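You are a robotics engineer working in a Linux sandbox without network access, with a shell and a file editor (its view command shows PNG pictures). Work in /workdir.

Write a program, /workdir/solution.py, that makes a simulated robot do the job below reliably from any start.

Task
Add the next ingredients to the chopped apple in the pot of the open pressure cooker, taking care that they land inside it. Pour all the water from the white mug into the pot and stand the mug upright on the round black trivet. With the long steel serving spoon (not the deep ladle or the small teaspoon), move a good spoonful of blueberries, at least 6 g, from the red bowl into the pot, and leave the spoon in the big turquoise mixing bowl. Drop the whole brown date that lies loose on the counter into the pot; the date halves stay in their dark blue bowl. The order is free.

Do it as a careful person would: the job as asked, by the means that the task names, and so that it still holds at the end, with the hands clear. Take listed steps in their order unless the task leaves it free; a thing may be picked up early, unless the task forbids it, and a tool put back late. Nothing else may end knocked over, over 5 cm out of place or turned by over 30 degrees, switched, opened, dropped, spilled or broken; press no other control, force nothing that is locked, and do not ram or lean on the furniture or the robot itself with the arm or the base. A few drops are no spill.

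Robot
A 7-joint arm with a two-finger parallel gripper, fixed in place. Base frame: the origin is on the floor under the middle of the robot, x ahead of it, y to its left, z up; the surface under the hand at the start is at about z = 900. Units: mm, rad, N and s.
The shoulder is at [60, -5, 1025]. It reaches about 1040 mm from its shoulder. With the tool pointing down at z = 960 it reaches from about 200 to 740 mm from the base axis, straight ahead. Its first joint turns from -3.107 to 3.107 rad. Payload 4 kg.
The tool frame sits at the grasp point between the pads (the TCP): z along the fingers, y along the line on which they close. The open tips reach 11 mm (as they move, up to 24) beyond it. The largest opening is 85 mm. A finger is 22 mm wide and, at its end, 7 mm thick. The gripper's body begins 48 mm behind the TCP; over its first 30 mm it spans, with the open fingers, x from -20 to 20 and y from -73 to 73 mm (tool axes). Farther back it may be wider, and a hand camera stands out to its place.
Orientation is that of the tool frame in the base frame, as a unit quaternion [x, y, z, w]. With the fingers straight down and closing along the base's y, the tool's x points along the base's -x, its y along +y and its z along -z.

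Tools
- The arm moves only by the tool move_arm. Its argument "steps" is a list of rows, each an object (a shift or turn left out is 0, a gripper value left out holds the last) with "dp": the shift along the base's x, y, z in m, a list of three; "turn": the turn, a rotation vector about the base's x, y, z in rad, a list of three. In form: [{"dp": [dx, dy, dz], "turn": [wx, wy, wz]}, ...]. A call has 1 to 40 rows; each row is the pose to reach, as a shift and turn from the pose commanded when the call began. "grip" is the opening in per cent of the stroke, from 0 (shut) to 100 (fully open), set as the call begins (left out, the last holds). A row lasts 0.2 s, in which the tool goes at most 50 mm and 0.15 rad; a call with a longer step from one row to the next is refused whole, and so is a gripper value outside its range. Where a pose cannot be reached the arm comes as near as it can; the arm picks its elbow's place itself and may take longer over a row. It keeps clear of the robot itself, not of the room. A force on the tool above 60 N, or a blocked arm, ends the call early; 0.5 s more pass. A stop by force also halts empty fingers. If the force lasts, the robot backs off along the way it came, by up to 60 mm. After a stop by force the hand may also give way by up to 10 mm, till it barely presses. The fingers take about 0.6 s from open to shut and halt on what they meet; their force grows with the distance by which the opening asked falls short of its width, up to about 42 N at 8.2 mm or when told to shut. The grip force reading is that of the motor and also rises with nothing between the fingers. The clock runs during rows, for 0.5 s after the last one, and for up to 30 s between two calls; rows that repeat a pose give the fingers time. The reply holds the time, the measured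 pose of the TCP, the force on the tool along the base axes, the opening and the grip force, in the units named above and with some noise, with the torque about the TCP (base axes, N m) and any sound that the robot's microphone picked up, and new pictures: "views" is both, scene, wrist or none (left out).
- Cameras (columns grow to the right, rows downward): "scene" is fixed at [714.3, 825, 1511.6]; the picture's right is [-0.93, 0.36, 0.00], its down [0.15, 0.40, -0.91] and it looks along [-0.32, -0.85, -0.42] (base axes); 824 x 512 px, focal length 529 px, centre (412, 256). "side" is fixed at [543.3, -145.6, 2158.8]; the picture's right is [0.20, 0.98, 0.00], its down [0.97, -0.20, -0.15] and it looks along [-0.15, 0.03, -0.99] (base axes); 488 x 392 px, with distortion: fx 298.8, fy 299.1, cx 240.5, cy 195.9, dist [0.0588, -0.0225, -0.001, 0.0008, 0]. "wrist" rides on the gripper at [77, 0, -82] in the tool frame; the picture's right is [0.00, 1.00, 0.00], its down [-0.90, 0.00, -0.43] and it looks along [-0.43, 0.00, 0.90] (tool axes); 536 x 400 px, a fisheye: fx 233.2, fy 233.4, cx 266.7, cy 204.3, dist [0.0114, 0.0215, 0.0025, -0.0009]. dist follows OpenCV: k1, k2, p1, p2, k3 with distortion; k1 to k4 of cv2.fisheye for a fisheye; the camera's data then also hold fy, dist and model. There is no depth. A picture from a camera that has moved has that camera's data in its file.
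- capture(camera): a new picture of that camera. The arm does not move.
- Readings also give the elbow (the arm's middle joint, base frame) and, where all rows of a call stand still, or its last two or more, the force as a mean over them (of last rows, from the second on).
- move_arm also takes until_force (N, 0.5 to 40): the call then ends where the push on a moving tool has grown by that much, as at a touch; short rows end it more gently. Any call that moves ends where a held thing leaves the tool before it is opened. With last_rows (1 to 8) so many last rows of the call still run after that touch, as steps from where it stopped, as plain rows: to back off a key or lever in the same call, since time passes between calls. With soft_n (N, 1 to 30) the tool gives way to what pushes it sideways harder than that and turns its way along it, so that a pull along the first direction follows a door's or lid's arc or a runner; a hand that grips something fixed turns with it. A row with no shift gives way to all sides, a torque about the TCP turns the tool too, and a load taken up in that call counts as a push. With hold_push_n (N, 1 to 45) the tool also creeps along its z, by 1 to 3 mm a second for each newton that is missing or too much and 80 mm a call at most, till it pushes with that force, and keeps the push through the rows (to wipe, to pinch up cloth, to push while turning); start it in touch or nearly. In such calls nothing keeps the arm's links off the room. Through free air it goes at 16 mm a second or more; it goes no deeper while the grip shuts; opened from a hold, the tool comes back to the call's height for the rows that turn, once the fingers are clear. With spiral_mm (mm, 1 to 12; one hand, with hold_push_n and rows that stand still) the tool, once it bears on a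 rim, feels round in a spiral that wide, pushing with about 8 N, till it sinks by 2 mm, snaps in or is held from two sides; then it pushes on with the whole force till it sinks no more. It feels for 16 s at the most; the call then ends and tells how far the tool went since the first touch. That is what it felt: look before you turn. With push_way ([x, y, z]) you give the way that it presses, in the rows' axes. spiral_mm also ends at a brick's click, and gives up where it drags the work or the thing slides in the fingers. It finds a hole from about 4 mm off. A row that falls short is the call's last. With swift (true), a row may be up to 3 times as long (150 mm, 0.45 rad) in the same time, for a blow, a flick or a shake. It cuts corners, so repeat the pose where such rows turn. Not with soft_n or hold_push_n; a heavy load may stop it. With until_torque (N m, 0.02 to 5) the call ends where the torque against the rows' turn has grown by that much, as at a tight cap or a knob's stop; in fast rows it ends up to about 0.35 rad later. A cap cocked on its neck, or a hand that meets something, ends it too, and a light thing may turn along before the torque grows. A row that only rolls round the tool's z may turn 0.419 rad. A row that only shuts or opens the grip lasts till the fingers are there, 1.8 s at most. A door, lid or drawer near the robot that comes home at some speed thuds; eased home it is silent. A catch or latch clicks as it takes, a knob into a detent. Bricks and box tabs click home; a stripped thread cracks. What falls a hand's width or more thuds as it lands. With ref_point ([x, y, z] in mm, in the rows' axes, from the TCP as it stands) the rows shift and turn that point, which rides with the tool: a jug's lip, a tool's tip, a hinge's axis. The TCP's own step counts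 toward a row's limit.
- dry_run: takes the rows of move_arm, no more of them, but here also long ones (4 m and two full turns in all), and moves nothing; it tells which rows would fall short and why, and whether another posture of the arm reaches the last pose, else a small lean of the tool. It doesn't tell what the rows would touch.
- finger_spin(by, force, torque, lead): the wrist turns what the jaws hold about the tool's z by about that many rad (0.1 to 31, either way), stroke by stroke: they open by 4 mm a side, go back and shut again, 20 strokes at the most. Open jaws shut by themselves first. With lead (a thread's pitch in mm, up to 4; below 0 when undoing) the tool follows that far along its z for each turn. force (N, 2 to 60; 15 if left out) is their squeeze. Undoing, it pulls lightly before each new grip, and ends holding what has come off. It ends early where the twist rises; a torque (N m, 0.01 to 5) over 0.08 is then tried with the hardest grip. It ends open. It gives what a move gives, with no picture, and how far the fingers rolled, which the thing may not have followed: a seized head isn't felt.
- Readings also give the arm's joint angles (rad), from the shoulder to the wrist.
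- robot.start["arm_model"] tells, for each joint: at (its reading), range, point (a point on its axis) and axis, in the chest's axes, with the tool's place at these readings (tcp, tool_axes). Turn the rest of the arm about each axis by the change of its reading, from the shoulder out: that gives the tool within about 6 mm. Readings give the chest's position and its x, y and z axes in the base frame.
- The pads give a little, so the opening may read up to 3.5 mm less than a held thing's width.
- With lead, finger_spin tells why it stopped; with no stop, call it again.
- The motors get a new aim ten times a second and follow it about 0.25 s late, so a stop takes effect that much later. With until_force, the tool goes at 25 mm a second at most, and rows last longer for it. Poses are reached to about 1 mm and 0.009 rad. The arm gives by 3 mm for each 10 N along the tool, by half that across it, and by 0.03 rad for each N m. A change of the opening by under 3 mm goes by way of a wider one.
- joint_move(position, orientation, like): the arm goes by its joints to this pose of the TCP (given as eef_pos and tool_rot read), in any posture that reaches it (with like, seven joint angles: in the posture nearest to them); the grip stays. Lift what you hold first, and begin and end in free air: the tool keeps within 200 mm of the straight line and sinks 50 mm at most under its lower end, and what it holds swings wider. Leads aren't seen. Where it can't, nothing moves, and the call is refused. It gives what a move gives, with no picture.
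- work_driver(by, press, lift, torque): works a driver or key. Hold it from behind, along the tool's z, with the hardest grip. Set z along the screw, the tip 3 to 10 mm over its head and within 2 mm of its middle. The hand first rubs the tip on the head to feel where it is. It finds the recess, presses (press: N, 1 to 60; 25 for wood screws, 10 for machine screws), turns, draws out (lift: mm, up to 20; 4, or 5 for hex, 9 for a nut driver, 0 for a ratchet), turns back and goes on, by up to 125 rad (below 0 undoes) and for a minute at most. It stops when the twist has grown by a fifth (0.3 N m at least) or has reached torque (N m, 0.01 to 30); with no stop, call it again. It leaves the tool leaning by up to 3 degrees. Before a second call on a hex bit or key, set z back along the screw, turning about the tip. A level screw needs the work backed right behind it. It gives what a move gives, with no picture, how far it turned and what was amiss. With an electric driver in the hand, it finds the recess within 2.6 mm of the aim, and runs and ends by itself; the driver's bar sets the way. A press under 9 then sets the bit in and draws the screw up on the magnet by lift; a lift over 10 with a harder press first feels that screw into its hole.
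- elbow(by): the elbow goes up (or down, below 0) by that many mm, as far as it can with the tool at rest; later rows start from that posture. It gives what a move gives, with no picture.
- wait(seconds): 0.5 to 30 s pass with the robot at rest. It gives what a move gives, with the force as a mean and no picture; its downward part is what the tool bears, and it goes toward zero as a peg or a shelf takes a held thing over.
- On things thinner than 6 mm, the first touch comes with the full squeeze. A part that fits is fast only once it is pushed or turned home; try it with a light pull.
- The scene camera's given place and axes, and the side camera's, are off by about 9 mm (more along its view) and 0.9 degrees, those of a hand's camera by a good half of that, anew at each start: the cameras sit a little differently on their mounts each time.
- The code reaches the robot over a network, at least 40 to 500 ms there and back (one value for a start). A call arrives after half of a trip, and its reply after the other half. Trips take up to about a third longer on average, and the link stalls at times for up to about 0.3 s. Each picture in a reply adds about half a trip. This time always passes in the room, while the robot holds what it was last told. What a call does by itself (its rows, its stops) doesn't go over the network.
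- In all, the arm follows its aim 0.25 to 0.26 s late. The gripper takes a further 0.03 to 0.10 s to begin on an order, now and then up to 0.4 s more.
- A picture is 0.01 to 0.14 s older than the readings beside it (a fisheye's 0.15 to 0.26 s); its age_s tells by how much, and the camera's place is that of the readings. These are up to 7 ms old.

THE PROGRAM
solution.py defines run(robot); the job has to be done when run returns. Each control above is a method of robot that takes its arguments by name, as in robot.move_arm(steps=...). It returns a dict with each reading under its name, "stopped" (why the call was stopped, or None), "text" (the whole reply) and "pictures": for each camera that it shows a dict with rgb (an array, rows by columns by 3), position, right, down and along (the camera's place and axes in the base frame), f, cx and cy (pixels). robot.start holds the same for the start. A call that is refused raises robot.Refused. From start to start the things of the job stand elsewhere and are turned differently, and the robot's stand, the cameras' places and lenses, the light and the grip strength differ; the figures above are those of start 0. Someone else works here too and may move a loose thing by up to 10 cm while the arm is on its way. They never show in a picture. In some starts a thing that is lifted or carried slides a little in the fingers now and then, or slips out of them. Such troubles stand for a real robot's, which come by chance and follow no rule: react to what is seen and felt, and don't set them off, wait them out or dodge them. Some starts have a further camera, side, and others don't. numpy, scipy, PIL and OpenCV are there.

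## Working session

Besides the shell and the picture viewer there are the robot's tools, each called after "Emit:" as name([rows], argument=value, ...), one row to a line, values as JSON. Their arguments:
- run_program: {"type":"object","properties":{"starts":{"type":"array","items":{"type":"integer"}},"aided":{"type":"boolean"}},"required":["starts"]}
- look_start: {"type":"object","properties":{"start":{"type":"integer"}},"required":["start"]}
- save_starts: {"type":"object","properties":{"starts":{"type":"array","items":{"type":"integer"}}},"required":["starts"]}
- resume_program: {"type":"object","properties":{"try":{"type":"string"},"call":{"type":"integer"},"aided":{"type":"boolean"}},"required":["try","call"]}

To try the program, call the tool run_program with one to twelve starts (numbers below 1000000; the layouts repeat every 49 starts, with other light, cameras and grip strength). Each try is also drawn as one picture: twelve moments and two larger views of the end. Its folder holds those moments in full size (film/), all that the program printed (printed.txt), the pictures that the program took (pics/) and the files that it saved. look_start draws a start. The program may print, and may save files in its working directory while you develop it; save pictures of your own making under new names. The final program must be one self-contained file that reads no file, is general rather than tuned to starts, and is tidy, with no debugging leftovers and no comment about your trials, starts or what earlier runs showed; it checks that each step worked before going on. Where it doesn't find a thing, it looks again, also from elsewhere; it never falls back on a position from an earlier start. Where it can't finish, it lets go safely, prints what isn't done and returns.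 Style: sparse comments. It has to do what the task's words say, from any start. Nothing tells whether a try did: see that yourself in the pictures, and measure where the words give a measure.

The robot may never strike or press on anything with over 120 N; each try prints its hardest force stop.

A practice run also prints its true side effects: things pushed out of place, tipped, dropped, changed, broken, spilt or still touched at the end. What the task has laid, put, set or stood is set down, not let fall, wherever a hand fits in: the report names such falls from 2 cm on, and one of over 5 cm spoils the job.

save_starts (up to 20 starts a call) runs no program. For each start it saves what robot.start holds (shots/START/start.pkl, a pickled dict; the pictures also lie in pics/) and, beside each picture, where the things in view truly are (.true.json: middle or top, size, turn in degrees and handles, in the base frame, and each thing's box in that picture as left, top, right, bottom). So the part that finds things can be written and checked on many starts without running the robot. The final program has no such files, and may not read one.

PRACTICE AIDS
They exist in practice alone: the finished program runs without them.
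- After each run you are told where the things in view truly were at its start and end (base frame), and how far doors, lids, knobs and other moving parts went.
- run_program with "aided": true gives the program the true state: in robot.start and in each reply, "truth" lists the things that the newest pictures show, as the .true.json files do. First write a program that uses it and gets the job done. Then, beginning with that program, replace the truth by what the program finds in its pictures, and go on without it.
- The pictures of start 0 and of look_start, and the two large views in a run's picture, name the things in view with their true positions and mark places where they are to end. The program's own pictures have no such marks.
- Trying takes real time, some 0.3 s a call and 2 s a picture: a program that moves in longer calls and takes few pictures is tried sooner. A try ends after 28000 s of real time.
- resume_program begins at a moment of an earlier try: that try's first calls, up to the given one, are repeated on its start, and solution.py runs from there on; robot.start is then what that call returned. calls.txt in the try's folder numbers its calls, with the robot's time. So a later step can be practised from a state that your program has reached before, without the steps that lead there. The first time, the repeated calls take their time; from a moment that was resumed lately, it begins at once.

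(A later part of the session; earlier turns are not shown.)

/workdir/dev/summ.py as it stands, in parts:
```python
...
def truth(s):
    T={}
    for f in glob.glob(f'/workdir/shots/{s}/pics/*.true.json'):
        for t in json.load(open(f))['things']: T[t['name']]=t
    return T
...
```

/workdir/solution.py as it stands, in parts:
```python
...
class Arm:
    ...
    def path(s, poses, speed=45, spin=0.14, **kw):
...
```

View /workdir/v/a.png

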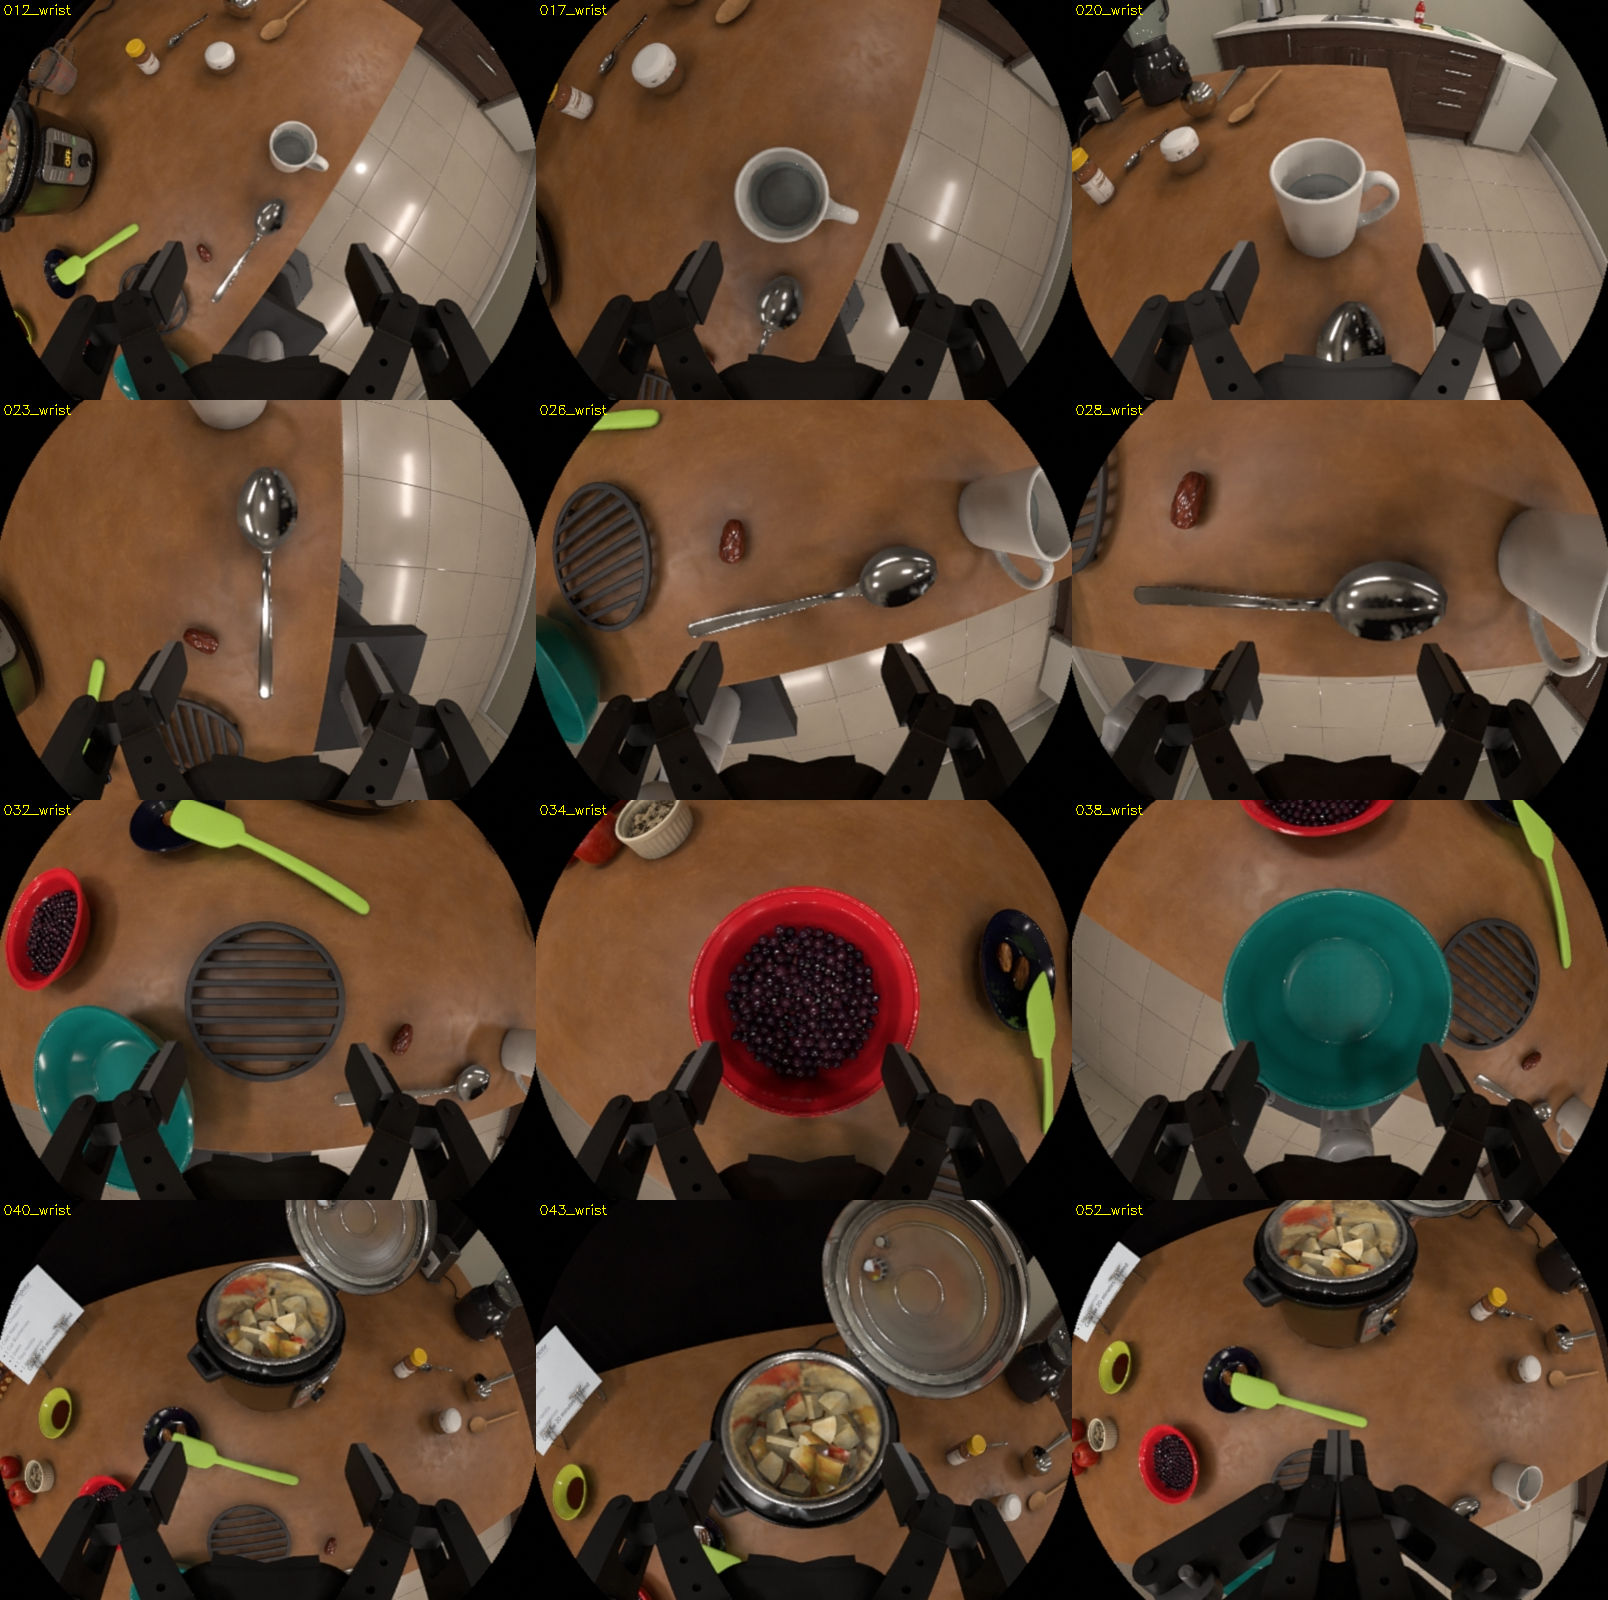

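```bash
cd /workdir
cat > dev/p0.py <<'E'
import cv2
import numpy as np
from scipy import ndimage
from scipy.optimize import least_squares, minimize
from scipy.spatial.transform import Rotation

UP = np.array([0.0, 0.0, 1.0])
DOWN = np.diag([1.0, -1.0, -1.0])
rad = np.radians


# ---------------------------------------------------------------- geometry

def flat(angle):
    angle = np.asarray(angle, float)
    return np.stack([np.cos(angle), np.sin(angle), 0 * angle], -1)


def wrap(angle):
    return (angle + np.pi) % (2 * np.pi) - np.pi


def at(place, z):
    return np.array([place[0], place[1], z], float)


def gap(a, b):
    return float(np.hypot(a[0] - b[0], a[1] - b[1]))


def bearing(a, b):
    return float(np.arctan2(b[1] - a[1], b[0] - a[0]))


def turn(vector):
    return Rotation.from_rotvec(vector).as_matrix()


def turn_of(matrix):
    return Rotation.from_matrix(matrix).as_rotvec()


def rx(a):
    return turn([a, 0, 0])


def ry(a):
    return turn([0, a, 0])


def rz(a):
    return turn([0, 0, a])


def tool(heading, lean, bank=0.0):
    """Tool axes with the camera ahead and the fingers leaning from straight down toward the heading."""
    return rz(heading) @ rx(bank) @ ry(-lean) @ DOWN


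def angles(R):
    heading, bank, pitch = Rotation.from_matrix(R @ DOWN).as_euler('ZXY')
    return heading, -pitch, bank
E
cat > dev/p1.py <<'E'


# ---------------------------------------------------------------- arm

class Arm:
    def __init__(self, robot):
        self.robot = robot
        model, chest = robot.start['arm_model'], np.array(robot.start['chest position'])
        points = np.array(model['point']) + chest
        self.shoulder = at(points[0], points[1][2])
        self.links = np.linalg.norm(np.diff([points[1], points[3], points[5], model['tcp'] + chest], axis=0), axis=1)
        self.limits = np.array(model['range'])
        self.note(robot.start)

    def note(self, reply):
        self.reply = reply
        self.p = np.array(reply['eef_pos'], float)
        self.R = Rotation.from_quat(reply['tool_rot']).as_matrix()
        self.width = reply['width']
        return reply

    def azimuth(self, p):
        return bearing(self.shoulder, p)

    def posture(self, p, R):
        """Elbow-up joint angles for a pose, and their least margin to a limit."""
        upper, fore, hand = self.links
        reach = p - hand * R[:, 2] - self.shoulder
        d = np.linalg.norm(reach)
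        if not abs(upper - fore) + 1 < d < upper + fore - 8:
            return None, -1.0
        q4 = np.arccos((d * d - upper ** 2 - fore ** 2) / (2 * upper * fore))
        q1 = self.azimuth(p) + wrap(np.arctan2(reach[1], reach[0]) - self.azimuth(p))
        q2 = np.arccos(reach[2] / d) - np.arctan2(fore * np.sin(q4), upper + fore * np.cos(q4))
        wrist = (rz(q1) @ ry(q2 + q4)).T @ R @ rz(np.pi)
        q5, q6, q7 = Rotation.from_matrix(wrist).as_euler('ZYZ')
        q = np.array([q1, q2, 0, q4, -q5, q6, -q7])
        return q, float(np.minimum(q - self.limits[:, 0], self.limits[:, 1] - q).min())

    def jump(self, p, R):
        """Go by the joints, which also puts the elbow back up."""
        like = self.posture(p, R)[0]
        self.note(self.robot.joint_move(position=list(map(float, p)), like=like.tolist(),
                                        orientation=Rotation.from_matrix(R).as_quat().tolist()))

    def arc(self, p, R, start=None):
        """Poses on a way round the robot's base that does not wind the wrist through its stop."""
        def polar(p, R):
            heading, lean, bank = angles(R)
            a = self.azimuth(p)
            return np.array([a, gap(self.shoulder, p), p[2], wrap(heading - a), lean, bank])
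        a, b = polar(*(start or (self.p, self.R))), polar(p, R)
        n = int(max(abs(b - a) / [0.15, 100, 100, 0.3, 0.3, 0.3])) + 1
        return [(at(self.shoulder + r * flat(az), z), tool(az + heading, lean, bank))
                for az, r, z, heading, lean, bank in np.linspace(a, b, n + 1)[1:]]

    def rows(self, poses, origin):
        return [{'dp': ((p - origin[0]) / 1000).tolist(), 'turn': turn_of(R @ origin[1].T).tolist()} for p, R in poses]

    def move(self, poses, speed=220.0, spin=0.68, ramp=0.4, hold=0, **options):
        """Run through the poses at no more than speed (mm/s) and spin (rad/s); true if nothing stopped the arm."""
        poses = [(self.p, self.R)] + [(np.asarray(p, float), R) for p, R in poses]
        turns = [turn_of(b[1] @ a[1].T) for a, b in zip(poses, poses[1:])]
        spans = [max(np.linalg.norm(b[0] - a[0]) / speed, np.linalg.norm(w) / spin, 1e-4)
                 for a, b, w in zip(poses, poses[1:], turns)]
        clock = np.r_[0, np.cumsum(spans)]
        n = int(np.ceil((clock[-1] + ramp) / 0.2))
        pace = np.minimum(1, np.minimum(np.arange(n) + 0.5, n - 0.5 - np.arange(n)) * 0.2 / max(ramp, 1e-6))
        way = []
        for t in np.cumsum(pace) / pace.sum() * clock[-1]:
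            i = min(np.searchsorted(clock, t, 'right') - 1, len(spans) - 1)
            f = (t - clock[i]) / spans[i]
            way.append((poses[i][0] + f * (poses[i + 1][0] - poses[i][0]), turn(f * turns[i]) @ poses[i][1]))
        way += way[-1:] * hold
        origin = poses[0]
        for i in range(0, len(way), 40):
            reply = self.note(self.robot.move_arm(steps=self.rows(way[i:i + 40], origin), **options))
            if reply['stopped'] or 'out of reach' in reply['text']:
                return False
            origin = way[i:i + 40][-1]
        return True

    def go(self, p, R=None, **options):
        return self.move([(p, self.R if R is None else R)], **options)

    def grip(self, width):
        self.note(self.robot.move_arm(steps=[{'dp': [0, 0, 0]}], grip=float(np.clip(width / 85 * 100, 0, 100))))
        return self.width
E
cat > dev/dbg.py <<'E'


import pickle, time
class Spy:
    """dev only: logs every call"""
    def __init__(s, robot):
        s._r = robot; s.start = robot.start; s.Refused = robot.Refused; s.log = []; s.shots = []; s.tag = ''; s.last = robot.start
        s.truth = {}
        for t in robot.start.get('truth') or []: s.truth[t['name']] = t
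    def __getattr__(s, name):
        def call(**kw):
            r = getattr(s._r, name)(**kw)
            for t in r.get('truth') or []: s.truth[t['name']] = t
            if 'eef_pos' in r: s.last = r
            s.log.append((name, s.tag, kw, {k: v for k, v in r.items() if k not in ('pictures', 'truth')}))
            for c, pic in (r.get('pictures') or {}).items():
                s.shots.append(dict(pic, cam=c, tag=s.tag, call=len(s.log), eef=s.last['eef_pos'], quat=s.last['tool_rot'], width=s.last['width'], truth=r.get('truth')))
            if name not in ('capture', 'dry_run'):
                extra = [l for l in r['text'].split('\n') if l.split(':')[0] not in ('time_s','eef_pos','tool_rot','wrist_force','moment','width','finger_force','joint angles','elbow','chest position','chest axes','mean force',"joints allow a turn about the tool's z of")]
                h, l, b = np.degrees(angles(Rotation.from_quat(r['tool_rot']).as_matrix()))
                print('  #%d %s t%.0f p%s h%.0f l%.0f b%.0f F%s M%s w%s f%s q%s %s' % (len(s.log), name[:4], r['time_s'], r['eef_pos'], h, l, b, r['wrist_force'], r['moment'], r['width'], r['finger_force'], np.round(r['joint angles'], 1).tolist(), ' | '.join(extra)))
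            return r
        return call
    def save(s):
        st = dict(s.start)
        pickle.dump(dict(shots=s.shots, log=s.log, start=st), open('data.pkl', 'wb'))
E
cat > dev/t2.py <<'E'
def run(robot):
    robot = Spy(robot); A = Arm(robot); T = robot.truth
    def shot(tag, cam='wrist'):
        robot.tag = tag; robot.capture(camera=cam)
    def polar(az, r, z): return at(A.shoulder + r*flat(az), z)
    try:
        first = True
        for az, r, z, dh, lean in [(60,400,1250,0,25),(30,400,1250,0,25),(0,400,1250,0,25),(-30,400,1250,0,25),(-60,400,1250,0,25),(-90,400,1250,0,25),
                                   (-55,450,1150,75,15),(-40,420,1150,-75,15),(-35,380,1150,0,0),(-40,400,1150,0,50)]:
            p, R = polar(rad(az), r, z), tool(rad(az+dh), rad(lean))
            print(np.round(A.posture(p, R)[0], 2))
            if first: A.jump(p, R); A.go(p, R, hold=1); first = False
            else: A.move(A.arc(p, R), hold=1)
            shot('survey')
        def look(c, h, lean, d, tag):
            R = tool(h, rad(lean))
            p = np.array(c) - R @ np.array([-0.3, 0, 0.954])*d - R @ np.array([77, 0, -82.])
            if p[2] < 1130: 
                A.move([(at(A.p, max(A.p[2], 1130)), A.R)] + A.arc(at(p, 1130), R, (at(A.p, max(A.p[2], 1130)), A.R)) + [(p, R)], hold=1)
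            else: A.move([(at(A.p, max(A.p[2], 1130)), A.R)] + A.arc(p, R, (at(A.p, max(A.p[2], 1130)), A.R)), hold=1)
            shot(tag)
        t = T['mug']; c = at(t['centre'] - 19*flat(rad(t['yaw'])), 995)
        look(c, A.azimuth(c), 17, 190, 'mug'); look(c, A.azimuth(c), 45, 170, 'mug')
        t = T['serving spoon']; c = at(t['centre'], 910)
        look(c, A.azimuth(c) + np.clip(wrap(rad(t['yaw']) - A.azimuth(c)), -2.5, 2.5), 12, 250, 'spoon')
        c = at(T['date']['centre'], 910); look(c, A.azimuth(c), 5, 240, 'date')
        c = at(T['trivet']['centre'], 918); look(c, A.azimuth(c), 10, 280, 'trivet')
        c = at(T['mixing bowl']['centre'], 986); look(c, A.azimuth(c), 10, 260, 'mix')
        c = at(T['blueberry bowl']['centre'], 955); look(c, A.azimuth(c), 17, 240, 'red')
        A.go(at(A.p, 1250))
        c = at(T['inner pot']['centre'], 1125); az = A.azimuth(c)
        A.move(A.arc(at(c - 130*flat(az), 1270), tool(az, rad(55))), hold=1); shot('pot')
        shot('end', 'scene')
    finally:
        robot.save()
E
cat dev/p0.py dev/p1.py dev/dbg.py dev/t2.py > solution.py
python3 - <<'E'
import pickle,sys
sys.path.insert(0,'/workdir')
from solution import *
class R: start=pickle.load(open('/workdir/shots/0/start.pkl','rb'))
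A=Arm(R); print(A.links,A.shoulder,A.posture(A.p,A.R),R.start['joint angles'],A.posture(np.array([460,0,1250.]),tool(0,.44)), angles(tool(1,.5,.2)))
E
```

```text
[420.80504987 314.46966467 309.50001616] [6.0000e+01 1.0000e-01 1.0249e+03] (array([-0.24062583,  0.30398275,  0.        ,  1.22740987, -0.        ,
        1.61020003, -2.90096682]), 0.15336318012176253) [0.059, 0.312, 0.452, 1.239, -0.134, 1.62, -2.775] (array([-3.72895368e-04, -8.18120480e-02,  0.00000000e+00,  1.37651847e+00,
       -1.60988614e-04,  1.40688626e+00,  3.63647362e-04]), 0.6351537369633327) (np.float64(1.0), np.float64(0.5), np.float64(0.20000000000000018))
```

Emit:
run_program(starts=[0,2,5,6,7,9,14,27,31,37], aided=true)

```text
start 0: the program ran to its end; ended at 66 s after 39 calls; force stops 0; side effects: none; picture: runs/004_start0/film.png
truly, at the start (base frame, mm): mug middle [292.0, -472.0, 947.0], turned -175.0 degrees; inner pot middle [782.0, -150.0, 1056.0], turned -57.0 degrees; trivet middle [390.0, -30.0, 909.0], turned -90.0 degrees; serving spoon middle [270.0, -250.0, 911.0], turned -90.0 degrees; blueberry bowl middle [493.0, 284.0, 928.0], turned -93.0 degrees; mixing bowl middle [280.0, 140.0, 943.0], turned -90.0 degrees; date middle [344.0, -203.0, 910.0], turned 154.0 degrees; pressure key middle [659.0, -186.0, 1053.0], slid to -0.0 (shut 0.0, open 2.0); steam key middle [659.0, -186.0, 1032.0], slid to -0.0 (shut 0.0, open 2.0); stop key middle [659.0, -186.0, 1004.0], slid to -0.0 (shut 0.0, open 2.0); spatula middle [567.0, -35.0, 927.0], turned 64.0 degrees; apple piece middle [715.0, -126.0, 1047.0], turned -58.0 degrees; apple piece middle [717.0, -178.0, 1040.0], turned 76.0 degrees; apple piece middle [735.0, -176.0, 1057.0], turned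 129.0 degrees; minutes dial middle [669.0, -225.0, 976.0], turned to 0.0 degrees (shut 0.0, open 270.0); apple piece middle [741.0, -105.0, 1031.0], turned -137.0 degrees
truly, at the end (base frame, mm): mug middle [292.0, -472.0, 947.0], turned -175.0 degrees; inner pot middle [782.0, -150.0, 1056.0], turned -57.0 degrees; trivet middle [390.0, -30.0, 909.0], turned -90.0 degrees; serving spoon middle [270.0, -250.0, 911.0], turned -90.0 degrees; blueberry bowl middle [493.0, 284.0, 928.0], turned -93.0 degrees; mixing bowl middle [280.0, 140.0, 943.0], turned -90.0 degrees; date middle [344.0, -203.0, 910.0], turned 154.0 degrees; apple piece middle [735.0, -176.0, 1057.0], turned 129.0 degrees; apple piece middle [715.0, -126.0, 1047.0], turned -58.0 degrees; apple piece middle [751.0, -144.0, 1055.0], turned -113.0 degrees; apple piece middle [752.0, -95.0, 1050.0], turned -147.0 degrees; apple piece middle [717.0, -178.0, 1040.0], turned 76.0 degrees; apple piece middle [741.0, -105.0, 1031.0], turned -137.0 degrees; apple piece middle [781.0, -114.0, 1049.0], turned 69.0 degrees; apple piece middle [777.0, -81.0, 1048.0], turned -123.0 degrees; apple piece middle [777.0, -159.0, 1047.0], turned -56.0 degrees
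truly, parts that move: pressure key slides from 0 (shut) to 2 (open) mm: -0 at the start, -0 to -0 on the way, -0 at the end; steam key slides from 0 (shut) to 2 (open) mm: -0 at the start, -0 to -0 on the way, -0 at the end; stop key slides from 0 (shut) to 2 (open) mm: -0 at the start, -0 to -0 on the way, -0 at the end; minutes dial turns from 0 (shut) to 270 (open) degrees: 0 at the start, 0 to 0 on the way, 0 at the end; simmer key slides from 0 (shut) to 2 (open) mm: -0 at the start, -0 to -0 on the way, -0 at the end; warm key slides from 0 (shut) to 2 (open) mm: -0 at the start, -0 to -0 on the way, -0 at the end; dial turns from 0 (shut) to 355 (open) degrees: 0 at the start, 0 to 0 on the way, 0 at the end; start key slides from 0 (shut) to 2 (open) mm: -0 at the start, -0 to -0 on the way, -0 at the end
 h-30 l25 b0 F[0.4, -0.1, 0.3] M[-0.04, 0.0, -0.01] w85.0 f0.0 q[0.3, -0.1, 0.7, 1.4, 0.1, 1.4, -0.1] 
[-1.05 -0.08  0.    1.37  0.    1.41  0.  ]
  #10 move t20 p[260.0, -345.4, 1249.2] h-60 l25 b-0 F[-0.4, 0.5, 0.1] M[0.01, 0.0, -0.02] w85.0 f0.0 q[0.1, -0.2, 0.9, 1.4, 0.3, 1.4, -0.2] 
[-1.57 -0.08  0.    1.37 -0.    1.41  0.  ]
  #12 move t23 p[60.2, -398.7, 1249.5] h-90 l25 b0 F[0.4, -0.9, 0.4] M[-0.02, -0.01, -0.06] w85.0 f0.1 q[-0.1, -0.3, 1.0, 1.4, 0.4, 1.5, -0.4] 
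[-1.14  0.3   0.    1.21 -0.26  1.62  1.47]
  #14 move t27 p[318.9, -369.7, 1151.3] h20 l15 b-0 F[0.4, -0.2, -0.3] M[0.03, -0.02, -0.01] w85.0 f0.0 q[1.2, -0.7, 1.5, 1.2, 0.6, 1.7, 0.8] 
[-0.51  0.22  0.    1.31  0.26  1.59 -1.49]
  #16 move t32 p[381.3, -270.0, 1149.2] h-115 l15 b-0 F[0.4, 0.3, 0.0] M[0.03, 0.02, 0.02] w85.0 f0.0 q[1.9, -0.3, 2.1, 1.3, 0.5, 1.7, -1.7] 
[-0.61  0.16  0.    1.35 -0.    1.63  0.  ]
  #18 move t36 p[370.6, -217.3, 1150.4] h-35 l-0 b-0 F[-0.6, -0.2, -0.1] M[-0.01, 0.0, -0.01] w85.0 f0.2 q[1.5, -0.4, 1.7, 1.4, 0.4, 1.7, -0.4] 
[-0.7  -0.35  0.    2.15  0.    0.47  0.  ]
  #20 move t39 p[367.5, -257.7, 1149.6] h-40 l50 b-0 F[-0.4, -0.4, 0.1] M[0.01, 0.0, 0.0] w85.0 f0.1 q[0.4, -0.5, 0.6, 2.2, 0.9, 0.7, -0.9] 
  #22 move t42 p[287.3, -427.8, 1084.0] h-62 l17 b-0 F[-0.3, 0.1, -0.9] M[-0.01, 0.02, 0.02] w85.0 f0.1 q[1.1, -0.5, 1.7, 1.6, 0.7, 1.3, -0.5] 
  #24 move t45 p[275.6, -404.2, 1033.3] h-62 l45 b0 F[0.6, -0.2, -1.4] M[-0.01, 0.01, -0.02] w85.0 f0.0 q[0.3, -0.2, 1.3, 2.3, 1.0, 0.2, -1.0] 
  #26 move t48 p[269.7, -215.2, 1062.7] h-90 l12 b-0 F[0.1, 0.5, -0.4] M[-0.01, -0.03, 0.03] w85.0 f0.1 q[0.2, -0.2, 0.7, 1.9, 0.3, 1.2, -1.2] 
  #28 move t52 p[330.4, -193.3, 1056.5] h-35 l5 b0 F[-0.6, 0.2, 0.1] M[-0.02, -0.03, -0.02] w85.0 f0.0 q[0.4, -0.0, 1.1, 1.9, 0.0, 1.2, -0.0] 
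  #30 move t55 p[364.2, -26.4, 1101.4] h-6 l10 b0 F[0.0, -0.4, 0.6] M[0.02, -0.03, -0.03] w85.0 f0.1 q[0.7, -0.2, 0.6, 1.8, 0.2, 1.3, -0.2] 
  #32 move t57 p[255.9, 123.4, 1149.0] h33 l10 b0 F[0.4, 0.7, -0.1] M[-0.02, 0.01, 0.01] w85.0 f0.1 q[1.0, -0.4, 0.2, 1.8, 0.1, 1.5, -0.2] 
  #34 move t60 p[453.4, 258.0, 1094.6] h33 l17 b-0 F[0.1, -0.3, 0.5] M[0.02, -0.02, 0.01] w85.0 f0.0 q[0.9, 0.2, 0.4, 1.6, -0.1, 1.1, 0.1] 
  #36 move t62 p[452.9, 258.2, 1249.6] h33 l17 b-0 F[-0.1, 0.0, -0.2] M[0.01, -0.01, 0.0] w85.0 f0.1 q[0.9, 0.2, 0.4, 1.0, -0.1, 1.6, 0.1] 
  #37 move t66 p[655.8, -124.0, 1270.2] h-12 l55 b-0 F[0.2, 0.2, -0.9] M[0.01, 0.01, 0.0] w85.0 f0.2 q[0.4, 0.1, 0.7, 1.5, -0.2, 0.6, 0.1]

start 2: the program ran to its end; ended at 75 s after 39 calls; force stops 0; side effects: none; picture: runs/004_start2/film.png
truly, at the start (base frame, mm): mug middle [469.0, -568.0, 947.0], turned -56.0 degrees; inner pot middle [832.0, -150.0, 1056.0], turned -57.0 degrees; trivet middle [440.0, -30.0, 909.0], turned -90.0 degrees; serving spoon middle [266.0, -263.0, 911.0], turned -90.0 degrees; blueberry bowl middle [530.0, 190.0, 928.0], turned -90.0 degrees; mixing bowl middle [330.0, 140.0, 943.0], turned -90.0 degrees; date middle [313.0, -77.0, 910.0], turned -88.0 degrees; pressure key middle [709.0, -186.0, 1053.0], slid to -0.0 (shut 0.0, open 2.0); spatula middle [617.0, -35.0, 927.0], turned 64.0 degrees; steam key middle [709.0, -186.0, 1032.0], slid to -0.0 (shut 0.0, open 2.0); stop key middle [709.0, -186.0, 1004.0], slid to -0.0 (shut 0.0, open 2.0); apple piece middle [765.0, -126.0, 1047.0], turned -58.0 degrees; apple piece middle [767.0, -178.0, 1040.0], turned 76.0 degrees; minutes dial middle [719.0, -225.0, 976.0], turned to 0.0 degrees (shut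 0.0, open 270.0); simmer key middle [751.0, -249.0, 1053.0], slid to -0.0 (shut 0.0, open 2.0); apple piece middle [785.0, -176.0, 1057.0], turned 129.0 degrees
truly, at the end (base frame, mm): mug middle [469.0, -568.0, 947.0], turned -56.0 degrees; inner pot middle [832.0, -150.0, 1056.0], turned -57.0 degrees; trivet middle [440.0, -30.0, 909.0], turned -90.0 degrees; serving spoon middle [266.0, -263.0, 911.0], turned -90.0 degrees; blueberry bowl middle [530.0, 190.0, 928.0], turned -90.0 degrees; mixing bowl middle [330.0, 140.0, 943.0], turned -90.0 degrees; date middle [313.0, -77.0, 910.0], turned -88.0 degrees; apple piece middle [785.0, -176.0, 1057.0], turned 129.0 degrees; apple piece middle [765.0, -126.0, 1047.0], turned -58.0 degrees; apple piece middle [801.0, -144.0, 1055.0], turned -113.0 degrees; apple piece middle [802.0, -95.0, 1050.0], turned -147.0 degrees; apple piece middle [767.0, -178.0, 1040.0], turned 76.0 degrees; apple piece middle [831.0, -114.0, 1049.0], turned 69.0 degrees; apple piece middle [791.0, -105.0, 1031.0], turned -137.0 degrees; apple piece middle [772.0, -144.0, 1025.0], turned -108.0 degrees; apple piece middle [796.0, -199.0, 1041.0], turned 93.0 degrees
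truly, parts that move: pressure key slides from 0 (shut) to 2 (open) mm: -0 at the start, -0 to -0 on the way, -0 at the end; steam key slides from 0 (shut) to 2 (open) mm: -0 at the start, -0 to -0 on the way, -0 at the end; stop key slides from 0 (shut) to 2 (open) mm: -0 at the start, -0 to -0 on the way, -0 at the end; minutes dial turns from 0 (shut) to 270 (open) degrees: 0 at the start, 0 to 0 on the way, 0 at the end; simmer key slides from 0 (shut) to 2 (open) mm: -0 at the start, -0 to -0 on the way, -0 at the end; warm key slides from 0 (shut) to 2 (open) mm: -0 at the start, -0 to -0 on the way, -0 at the end; dial turns from 0 (shut) to 355 (open) degrees: 0 at the start, 0 to 0 on the way, 0 at the end; start key slides from 0 (shut) to 2 (open) mm: -0 at the start, -0 to -0 on the way, -0 at the end
.1, 1250.3] h-30 l25 b-0 F[0.3, -0.8, -0.1] M[0.0, 0.0, -0.03] w85.2 f0.1 q[0.3, -0.1, 0.7, 1.4, 0.1, 1.4, -0.1] 
[-1.05 -0.08  0.    1.37  0.    1.41  0.  ]
  #10 move t22 p[260.2, -344.1, 1251.3] h-60 l25 b0 F[0.4, -0.6, 0.4] M[0.02, -0.01, -0.03] w85.2 f0.1 q[0.1, -0.2, 0.9, 1.4, 0.3, 1.4, -0.2] 
[-1.57 -0.08  0.    1.37 -0.    1.41  0.  ]
  #12 move t25 p[59.4, -401.7, 1249.7] h-90 l25 b-0 F[-0.2, 0.1, -0.3] M[-0.04, 0.01, 0.0] w85.2 f0.0 q[-0.1, -0.3, 1.0, 1.4, 0.4, 1.5, -0.4] 
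[-1.14  0.3   0.    1.21 -0.26  1.62  1.47]
  #14 move t30 p[318.8, -368.4, 1148.5] h20 l15 b0 F[0.1, -0.3, 0.4] M[0.02, -0.03, 0.0] w85.2 f0.1 q[1.2, -0.7, 1.5, 1.2, 0.6, 1.7, 0.8] 
[-0.51  0.22  0.    1.31  0.26  1.59 -1.49]
  #16 move t35 p[381.7, -269.3, 1150.5] h-115 l15 b0 F[0.0, 0.6, -0.2] M[-0.02, -0.03, -0.02] w85.2 f0.1 q[1.9, -0.3, 2.1, 1.3, 0.5, 1.7, -1.7] 
[-0.61  0.16  0.    1.35 -0.    1.63  0.  ]
  #18 move t39 p[371.0, -217.4, 1150.2] h-35 l-0 b-0 F[0.4, 0.2, 0.4] M[0.0, 0.01, 0.01] w85.2 f0.0 q[1.5, -0.4, 1.7, 1.4, 0.4, 1.7, -0.4] 
[-0.7  -0.35  0.    2.15 -0.    0.47  0.  ]
  #20 move t43 p[365.4, -257.5, 1149.3] h-40 l50 b-0 F[0.3, -0.3, 0.0] M[-0.01, 0.0, 0.02] w85.2 f0.1 q[0.4, -0.5, 0.6, 2.2, 0.9, 0.8, -0.9] 
  #22 move t47 p[430.8, -512.7, 1084.9] h-54 l17 b-0 F[-0.2, -0.5, -0.3] M[0.01, 0.0, 0.0] w85.2 f0.1 q[1.7, -0.8, 2.0, 1.0, 0.8, 1.4, -0.4] 
  #24 move t50 p[412.9, -492.3, 1033.8] h-54 l45 b-0 F[0.5, -0.5, -1.2] M[-0.01, 0.02, 0.0] w85.2 f0.1 q[1.3, -0.6, 1.9, 1.9, 1.4, 0.6, -1.1] 
  #26 move t54 p[265.7, -228.2, 1062.6] h-90 l12 b-0 F[0.5, 0.8, -0.3] M[0.0, -0.02, -0.03] w85.2 f0.0 q[0.7, -0.3, 1.1, 1.9, 0.5, 1.3, -1.4] 
  #28 move t59 p[296.5, -71.6, 1054.1] h-17 l5 b0 F[-0.8, -0.2, 0.5] M[-0.01, -0.01, 0.0] w85.2 f0.0 q[1.2, -0.5, 0.9, 2.0, 0.5, 1.4, -0.7] 
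  #30 move t62 p[416.2, -27.3, 1103.3] h-5 l10 b0 F[0.0, 0.3, 0.1] M[-0.02, 0.01, -0.02] w85.2 f0.2 q[1.6, -0.4, 1.3, 1.7, 0.4, 1.4, -0.4] 
  #32 move t65 p[305.9, 128.0, 1148.9] h27 l10 b-0 F[-0.5, -0.4, -0.3] M[0.0, 0.0, 0.0] w85.2 f0.1 q[1.6, -0.4, 0.7, 1.8, 0.3, 1.5, -0.5] 
  #34 move t68 p[485.3, 171.4, 1094.6] h22 l17 b0 F[-0.2, 1.4, -0.1] M[-0.01, -0.01, 0.01] w85.2 f0.0 q[1.4, 0.3, 1.3, 1.6, -0.3, 1.2, 0.3] 
  #36 move t71 p[483.8, 171.3, 1250.0] h22 l17 b0 F[0.4, 0.0, -0.3] M[0.02, 0.01, 0.02] w85.2 f0.1 q[1.2, 0.3, 1.3, 1.1, -0.4, 1.7, 0.3] 
  #37 move t74 p[706.7, -127.7, 1270.0] h-11 l55 b0 F[-0.3, 0.7, 0.7] M[-0.04, -0.02, -0.02] w85.2 f0.1 q[0.6, 0.4, 1.2, 1.3, -0.8, 0.8, 0.5]

start 5: the program ran to its end; ended at 72 s after 39 calls; force stops 0; side effects: none; picture: runs/004_start5/film.png
truly, at the start (base frame, mm): mug middle [513.0, -266.0, 947.0], turned -47.0 degrees; inner pot middle [832.0, -100.0, 1056.0], turned -57.0 degrees; trivet middle [440.0, 20.0, 909.0], turned -90.0 degrees; serving spoon middle [337.0, -279.0, 911.0], turned 99.0 degrees; blueberry bowl middle [530.0, 240.0, 928.0], turned -90.0 degrees; mixing bowl middle [330.0, 190.0, 943.0], turned -90.0 degrees; date middle [287.0, -5.0, 910.0], turned -15.0 degrees; spatula middle [617.0, 15.0, 927.0], turned 64.0 degrees; pressure key middle [709.0, -136.0, 1053.0], slid to -0.0 (shut 0.0, open 2.0); steam key middle [709.0, -136.0, 1032.0], slid to -0.0 (shut 0.0, open 2.0); stop key middle [709.0, -136.0, 1004.0], slid to -0.0 (shut 0.0, open 2.0); apple piece middle [765.0, -76.0, 1047.0], turned -58.0 degrees; minutes dial middle [719.0, -175.0, 976.0], turned to 0.0 degrees (shut 0.0, open 270.0); apple piece middle [767.0, -128.0, 1040.0], turned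 76.0 degrees; date bowl middle [693.0, 142.0, 919.0], turned -90.0 degrees; simmer key middle [751.0, -199.0, 1053.0], slid to -0.0 (shut 0.0, open 2.0)
truly, at the end (base frame, mm): mug middle [513.0, -266.0, 947.0], turned -47.0 degrees; inner pot middle [832.0, -100.0, 1056.0], turned -57.0 degrees; trivet middle [440.0, 20.0, 909.0], turned -90.0 degrees; serving spoon middle [337.0, -279.0, 911.0], turned 99.0 degrees; blueberry bowl middle [530.0, 240.0, 928.0], turned -90.0 degrees; mixing bowl middle [330.0, 190.0, 943.0], turned -90.0 degrees; date middle [287.0, -5.0, 910.0], turned -15.0 degrees; pressure key middle [709.0, -136.0, 1053.0], slid to -0.0 (shut 0.0, open 2.0); apple piece middle [785.0, -126.0, 1057.0], turned 129.0 degrees; apple piece middle [765.0, -76.0, 1047.0], turned -58.0 degrees; apple piece middle [801.0, -94.0, 1055.0], turned -113.0 degrees; steam key middle [709.0, -136.0, 1032.0], slid to -0.0 (shut 0.0, open 2.0); apple piece middle [767.0, -128.0, 1040.0], turned 76.0 degrees; apple piece middle [802.0, -45.0, 1050.0], turned -147.0 degrees; simmer key middle [751.0, -199.0, 1053.0], slid to -0.0 (shut 0.0, open 2.0); apple piece middle [772.0, -94.0, 1025.0], turned -108.0 degrees
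truly, parts that move: pressure key slides from 0 (shut) to 2 (open) mm: -0 at the start, -0 to -0 on the way, -0 at the end; steam key slides from 0 (shut) to 2 (open) mm: -0 at the start, -0 to -0 on the way, -0 at the end; stop key slides from 0 (shut) to 2 (open) mm: -0 at the start, -0 to -0 on the way, -0 at the end; minutes dial turns from 0 (shut) to 270 (open) degrees: 0 at the start, 0 to 0 on the way, 0 at the end; simmer key slides from 0 (shut) to 2 (open) mm: -0 at the start, -0 to -0 on the way, -0 at the end; warm key slides from 0 (shut) to 2 (open) mm: -0 at the start, -0 to -0 on the way, -0 at the end; start key slides from 0 (shut) to 2 (open) mm: -0 at the start, -0 to -0 on the way, -0 at the end; dial turns from 0 (shut) to 355 (open) degrees: 0 at the start, 0 to 0 on the way, 0 at the end
 -198.8, 1249.2] h-30 l25 b-0 F[-0.5, -0.8, -0.1] M[-0.03, -0.01, 0.01] w85.4 f0.0 q[0.3, -0.1, 0.7, 1.4, 0.2, 1.4, -0.1] 
[-1.05 -0.08  0.    1.37  0.    1.41  0.  ]
  #10 move t20 p[261.3, -346.1, 1251.0] h-60 l25 b0 F[-0.3, -0.6, -0.3] M[0.0, 0.01, 0.03] w85.4 f0.0 q[0.1, -0.2, 0.9, 1.4, 0.3, 1.4, -0.2] 
[-1.57 -0.08  0.    1.37 -0.    1.41  0.  ]
  #12 move t23 p[59.9, -398.7, 1247.4] h-90 l24 b-0 F[0.6, 0.1, 0.2] M[0.01, 0.0, -0.01] w85.4 f0.0 q[-0.1, -0.3, 1.0, 1.4, 0.4, 1.5, -0.4] 
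[-1.14  0.3   0.    1.21 -0.26  1.62  1.47]
  #14 move t27 p[318.0, -369.5, 1152.2] h20 l15 b0 F[-0.5, -0.9, 0.5] M[-0.01, -0.01, 0.03] w85.4 f0.1 q[1.2, -0.7, 1.5, 1.2, 0.5, 1.7, 0.8] 
[-0.51  0.22  0.    1.31  0.26  1.59 -1.49]
  #16 move t32 p[381.7, -269.8, 1149.3] h-115 l15 b0 F[-0.4, 0.6, -0.2] M[0.01, 0.0, 0.02] w85.4 f0.1 q[1.9, -0.3, 2.1, 1.3, 0.5, 1.7, -1.7] 
[-0.61  0.16  0.    1.35  0.    1.63  0.  ]
  #18 move t36 p[371.4, -217.4, 1149.8] h-35 l0 b-0 F[0.3, 0.1, 0.2] M[-0.02, 0.01, 0.01] w85.4 f0.1 q[1.5, -0.4, 1.7, 1.4, 0.4, 1.7, -0.4] 
[-0.7  -0.35  0.    2.15  0.    0.47 -0.  ]
  #20 move t40 p[367.3, -257.6, 1149.6] h-40 l50 b-0 F[0.0, -0.3, -0.7] M[0.0, 0.02, 0.03] w85.4 f0.0 q[0.4, -0.5, 0.6, 2.2, 0.9, 0.8, -0.9] 
  #22 move t43 p[459.2, -229.7, 1084.7] h-30 l17 b-0 F[0.1, -0.1, 0.3] M[0.02, 0.01, -0.03] w85.4 f0.2 q[1.6, -0.3, 1.8, 1.6, 0.4, 1.2, -0.4] 
  #24 move t46 p[432.4, -212.5, 1032.6] h-30 l45 b0 F[0.1, -0.4, -0.9] M[-0.01, 0.0, 0.02] w85.4 f0.0 q[0.4, -0.2, 0.8, 2.3, 0.9, 0.2, -0.9] 
  #26 move t52 p[342.4, -313.4, 1062.1] h98 l12 b-0 F[-0.1, -0.5, -0.6] M[0.04, -0.03, 0.0] w85.4 f0.1 q[1.5, -0.9, 1.5, 1.3, 0.7, 1.8, 1.9] 
  #28 move t57 p[268.8, -3.4, 1058.5] h-1 l5 b0 F[-0.2, 0.2, -0.9] M[0.02, -0.03, 0.01] w85.4 f0.1 q[0.4, -0.3, 0.3, 2.1, 0.1, 1.3, -0.2] 
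  #30 move t60 p[414.2, 17.8, 1099.3] h3 l10 b0 F[-0.2, 0.0, -0.2] M[0.03, -0.02, -0.01] w85.4 f0.0 q[0.4, -0.0, 0.3, 1.7, 0.0, 1.3, -0.0] 
  #32 move t63 p[308.7, 174.3, 1149.1] h35 l10 b-0 F[-0.7, 0.1, -0.1] M[0.02, 0.03, -0.01] w85.4 f0.0 q[0.7, -0.2, 0.1, 1.7, 0.0, 1.4, -0.0] 
  #34 move t66 p[487.5, 217.0, 1094.9] h27 l17 b0 F[-0.5, 0.4, 0.4] M[0.01, 0.0, 0.02] w85.4 f0.0 q[0.6, 0.2, 0.1, 1.5, -0.0, 1.1, 0.0] 
  #36 move t68 p[488.1, 216.5, 1250.5] h27 l17 b0 F[0.9, -0.3, -0.1] M[-0.04, 0.0, 0.03] w85.4 f0.1 q[0.6, 0.2, 0.1, 1.0, -0.0, 1.6, 0.0] 
  #37 move t71 p[702.0, -83.6, 1272.2] h-7 l55 b0 F[1.1, 0.3, 0.3] M[-0.03, -0.01, 0.01] w85.4 f0.1 q[0.2, 0.2, 0.4, 1.4, -0.2, 0.7, 0.1]

start 6: the program ran to its end; ended at 66 s after 39 calls; force stops 0; side effects: none; picture: runs/004_start6/film.png
truly, at the start (base frame, mm): mug middle [56.0, -589.0, 947.0], turned -169.0 degrees; inner pot middle [482.0, -695.0, 1056.0], turned -102.0 degrees; trivet middle [290.0, -332.0, 909.0], turned -135.0 degrees; serving spoon middle [49.0, -403.0, 911.0], turned -135.0 degrees; blueberry bowl middle [509.0, -240.0, 928.0], turned -135.0 degrees; mixing bowl middle [332.0, -134.0, 943.0], turned -135.0 degrees; date middle [145.0, -462.0, 910.0], turned 35.0 degrees
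truly, at the end (base frame, mm): mug middle [56.0, -589.0, 947.0], turned -169.0 degrees; inner pot middle [482.0, -695.0, 1056.0], turned -102.0 degrees; trivet middle [290.0, -332.0, 909.0], turned -135.0 degrees; serving spoon middle [49.0, -403.0, 911.0], turned -135.0 degrees; blueberry bowl middle [509.0, -240.0, 928.0], turned -135.0 degrees; mixing bowl middle [332.0, -134.0, 943.0], turned -135.0 degrees; date middle [145.0, -462.0, 910.0], turned 35.0 degrees; apple piece middle [430.0, -679.0, 1057.0], turned 84.0 degrees; apple piece middle [452.0, -630.0, 1047.0], turned -103.0 degrees; apple piece middle [465.0, -668.0, 1055.0], turned -158.0 degrees; apple piece middle [500.0, -634.0, 1050.0], turned 168.0 degrees; apple piece middle [417.0, -668.0, 1040.0], turned 31.0 degrees; apple piece middle [485.0, -634.0, 1031.0], turned 178.0 degrees; apple piece middle [506.0, -668.0, 1049.0], turned 24.0 degrees; apple piece middle [527.0, -642.0, 1048.0], turned -168.0 degrees; apple piece middle [472.0, -697.0, 1047.0], turned -101.0 degrees
truly, parts that move: pressure key slides from 0 (shut) to 2 (open) mm: -0 at the start, -0 to -0 on the way, -0 at the end; steam key slides from 0 (shut) to 2 (open) mm: -0 at the start, -0 to -0 on the way, -0 at the end; stop key slides from 0 (shut) to 2 (open) mm: -0 at the start, -0 to -0 on the way, -0 at the end; simmer key slides from 0 (shut) to 2 (open) mm: -0 at the start, -0 to -0 on the way, -0 at the end; dial turns from 0 (shut) to 355 (open) degrees: 0 at the start, 0 to 0 on the way, 0 at the end; minutes dial turns from 0 (shut) to 270 (open) degrees: 0 at the start, 0 to 0 on the way, 0 at the end; warm key slides from 0 (shut) to 2 (open) mm: -0 at the start, -0 to -0 on the way, -0 at the end; start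 key slides from 0 (shut) to 2 (open) mm: -0 at the start, -0 to -0 on the way, -0 at the end
 b0 F[1.6, 0.9, 0.3] M[-0.02, -0.01, -0.04] w85.1 f0.0 q[0.3, -0.1, 0.7, 1.4, 0.1, 1.4, -0.1] 
[-1.05 -0.08  0.    1.37  0.    1.41  0.  ]
  #10 move t19 p[258.2, -347.7, 1248.4] h-60 l25 b0 F[-0.4, -0.3, 0.2] M[0.03, -0.03, 0.02] w85.1 f0.0 q[0.1, -0.2, 0.9, 1.4, 0.3, 1.4, -0.2] 
[-1.57 -0.08  0.    1.37 -0.    1.41  0.  ]
  #12 move t22 p[60.2, -399.6, 1250.9] h-90 l25 b0 F[-0.1, -0.5, -0.3] M[-0.01, -0.02, -0.03] w85.1 f0.1 q[-0.1, -0.3, 1.0, 1.4, 0.4, 1.5, -0.4] 
[-1.14  0.3   0.    1.21 -0.26  1.62  1.47]
  #14 move t26 p[320.4, -368.9, 1149.4] h20 l15 b-0 F[0.1, -0.5, -0.4] M[0.01, -0.03, -0.01] w85.1 f0.1 q[1.2, -0.7, 1.5, 1.2, 0.6, 1.7, 0.8] 
[-0.51  0.22  0.    1.31  0.26  1.59 -1.49]
  #16 move t31 p[379.8, -270.1, 1150.0] h-115 l15 b0 F[0.8, -0.4, -0.5] M[0.0, 0.02, -0.02] w85.1 f0.1 q[1.9, -0.3, 2.1, 1.3, 0.5, 1.7, -1.7] 
[-0.61  0.16  0.    1.35  0.    1.63  0.  ]
  #18 move t35 p[371.6, -217.3, 1150.2] h-35 l0 b0 F[0.1, -0.2, -0.1] M[-0.01, -0.04, 0.02] w85.1 f0.1 q[1.5, -0.4, 1.7, 1.4, 0.4, 1.7, -0.4] 
[-0.7  -0.35  0.    2.15 -0.    0.47  0.  ]
  #20 move t38 p[366.5, -257.1, 1149.6] h-40 l50 b-0 F[-0.1, 0.0, -0.3] M[-0.01, 0.01, 0.0] w85.1 f0.0 q[0.4, -0.5, 0.6, 2.2, 0.9, 0.8, -0.9] 
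  #22 move t42 p[72.6, -537.2, 1083.6] h-89 l17 b-0 F[-0.7, 0.5, -0.5] M[-0.02, -0.01, 0.0] w85.1 f0.1 q[0.8, -0.6, 1.8, 1.4, 0.8, 1.3, -0.5] 
  #24 move t44 p[74.0, -510.4, 1034.4] h-88 l45 b0 F[-0.1, 0.3, 0.0] M[0.03, 0.01, 0.02] w85.1 f0.0 q[0.4, -0.4, 1.7, 2.2, 1.3, 0.4, -1.2] 
  #26 move t48 p[72.3, -378.9, 1063.7] h-135 l12 b-0 F[0.0, -0.1, 0.8] M[0.02, -0.02, -0.03] w85.1 f0.1 q[0.5, -0.2, 1.7, 1.8, 0.5, 1.3, -1.3] 
  #28 move t52 p[140.0, -444.5, 1054.6] h-80 l5 b0 F[0.5, 0.1, 0.4] M[0.02, -0.05, 0.0] w85.1 f0.1 q[0.9, -0.6, 1.7, 1.5, 0.7, 1.5, -0.6] 
  #30 move t55 p[277.9, -310.1, 1101.0] h-55 l10 b-0 F[-0.1, -0.8, 0.6] M[-0.01, -0.02, 0.0] w85.1 f0.0 q[0.9, -0.5, 1.3, 1.7, 0.5, 1.4, -0.6] 
  #32 move t57 p[307.5, -122.7, 1151.3] h-26 l10 b0 F[0.8, 0.3, -0.1] M[-0.03, -0.02, -0.01] w85.1 f0.1 q[0.9, -0.4, 0.8, 1.7, 0.4, 1.6, -0.6] 
  #34 move t60 p[466.0, -217.3, 1093.4] h-28 l17 b0 F[0.2, -0.6, -0.6] M[0.02, 0.0, 0.01] w85.1 f0.0 q[1.6, -0.4, 1.7, 1.6, 0.5, 1.2, -0.4] 
  #36 move t62 p[466.8, -217.7, 1250.3] h-28 l17 b0 F[0.0, -0.2, 0.0] M[0.03, 0.01, 0.0] w85.1 f0.1 q[1.8, -0.4, 1.7, 1.1, 0.5, 1.7, -0.3] 
  #37 move t65 p[410.8, -584.0, 1268.9] h-59 l55 b-0 F[-0.1, 0.4, 0.1] M[-0.02, -0.01, -0.01] w85.1 f0.1 q[1.3, -0.4, 1.9, 1.3, 0.8, 0.8, -0.5]

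start 7: the program ran to its end; ended at 62 s after 39 calls; force stops 0; side effects: none; picture: runs/004_start7/film.png
truly, at the start (base frame, mm): mug middle [368.0, -452.0, 947.0], turned 6.0 degrees; inner pot middle [782.0, -150.0, 1056.0], turned -57.0 degrees; trivet middle [390.0, -30.0, 909.0], turned -90.0 degrees; serving spoon middle [234.0, -336.0, 911.0], turned -100.0 degrees; blueberry bowl middle [480.0, 190.0, 928.0], turned -90.0 degrees; mixing bowl middle [280.0, 140.0, 943.0], turned -90.0 degrees; date middle [348.0, -209.0, 910.0], turned -10.0 degrees; spatula middle [567.0, -35.0, 927.0], turned 64.0 degrees; date bowl middle [643.0, 92.0, 919.0], turned -90.0 degrees; date half middle [653.0, 107.0, 912.0], turned 26.0 degrees; date half middle [653.0, 73.0, 912.0], turned 0.0 degrees; apple piece middle [752.0, -95.0, 1050.0], turned -147.0 degrees; pressure key middle [659.0, -186.0, 1053.0], slid to -0.0 (shut 0.0, open 2.0); steam key middle [659.0, -186.0, 1032.0], slid to -0.0 (shut 0.0, open 2.0); apple piece middle [777.0, -81.0, 1048.0], turned -123.0 degrees; stop key middle [659.0, -186.0, 1004.0], slid to -0.0 (shut 0.0, open 2.0)
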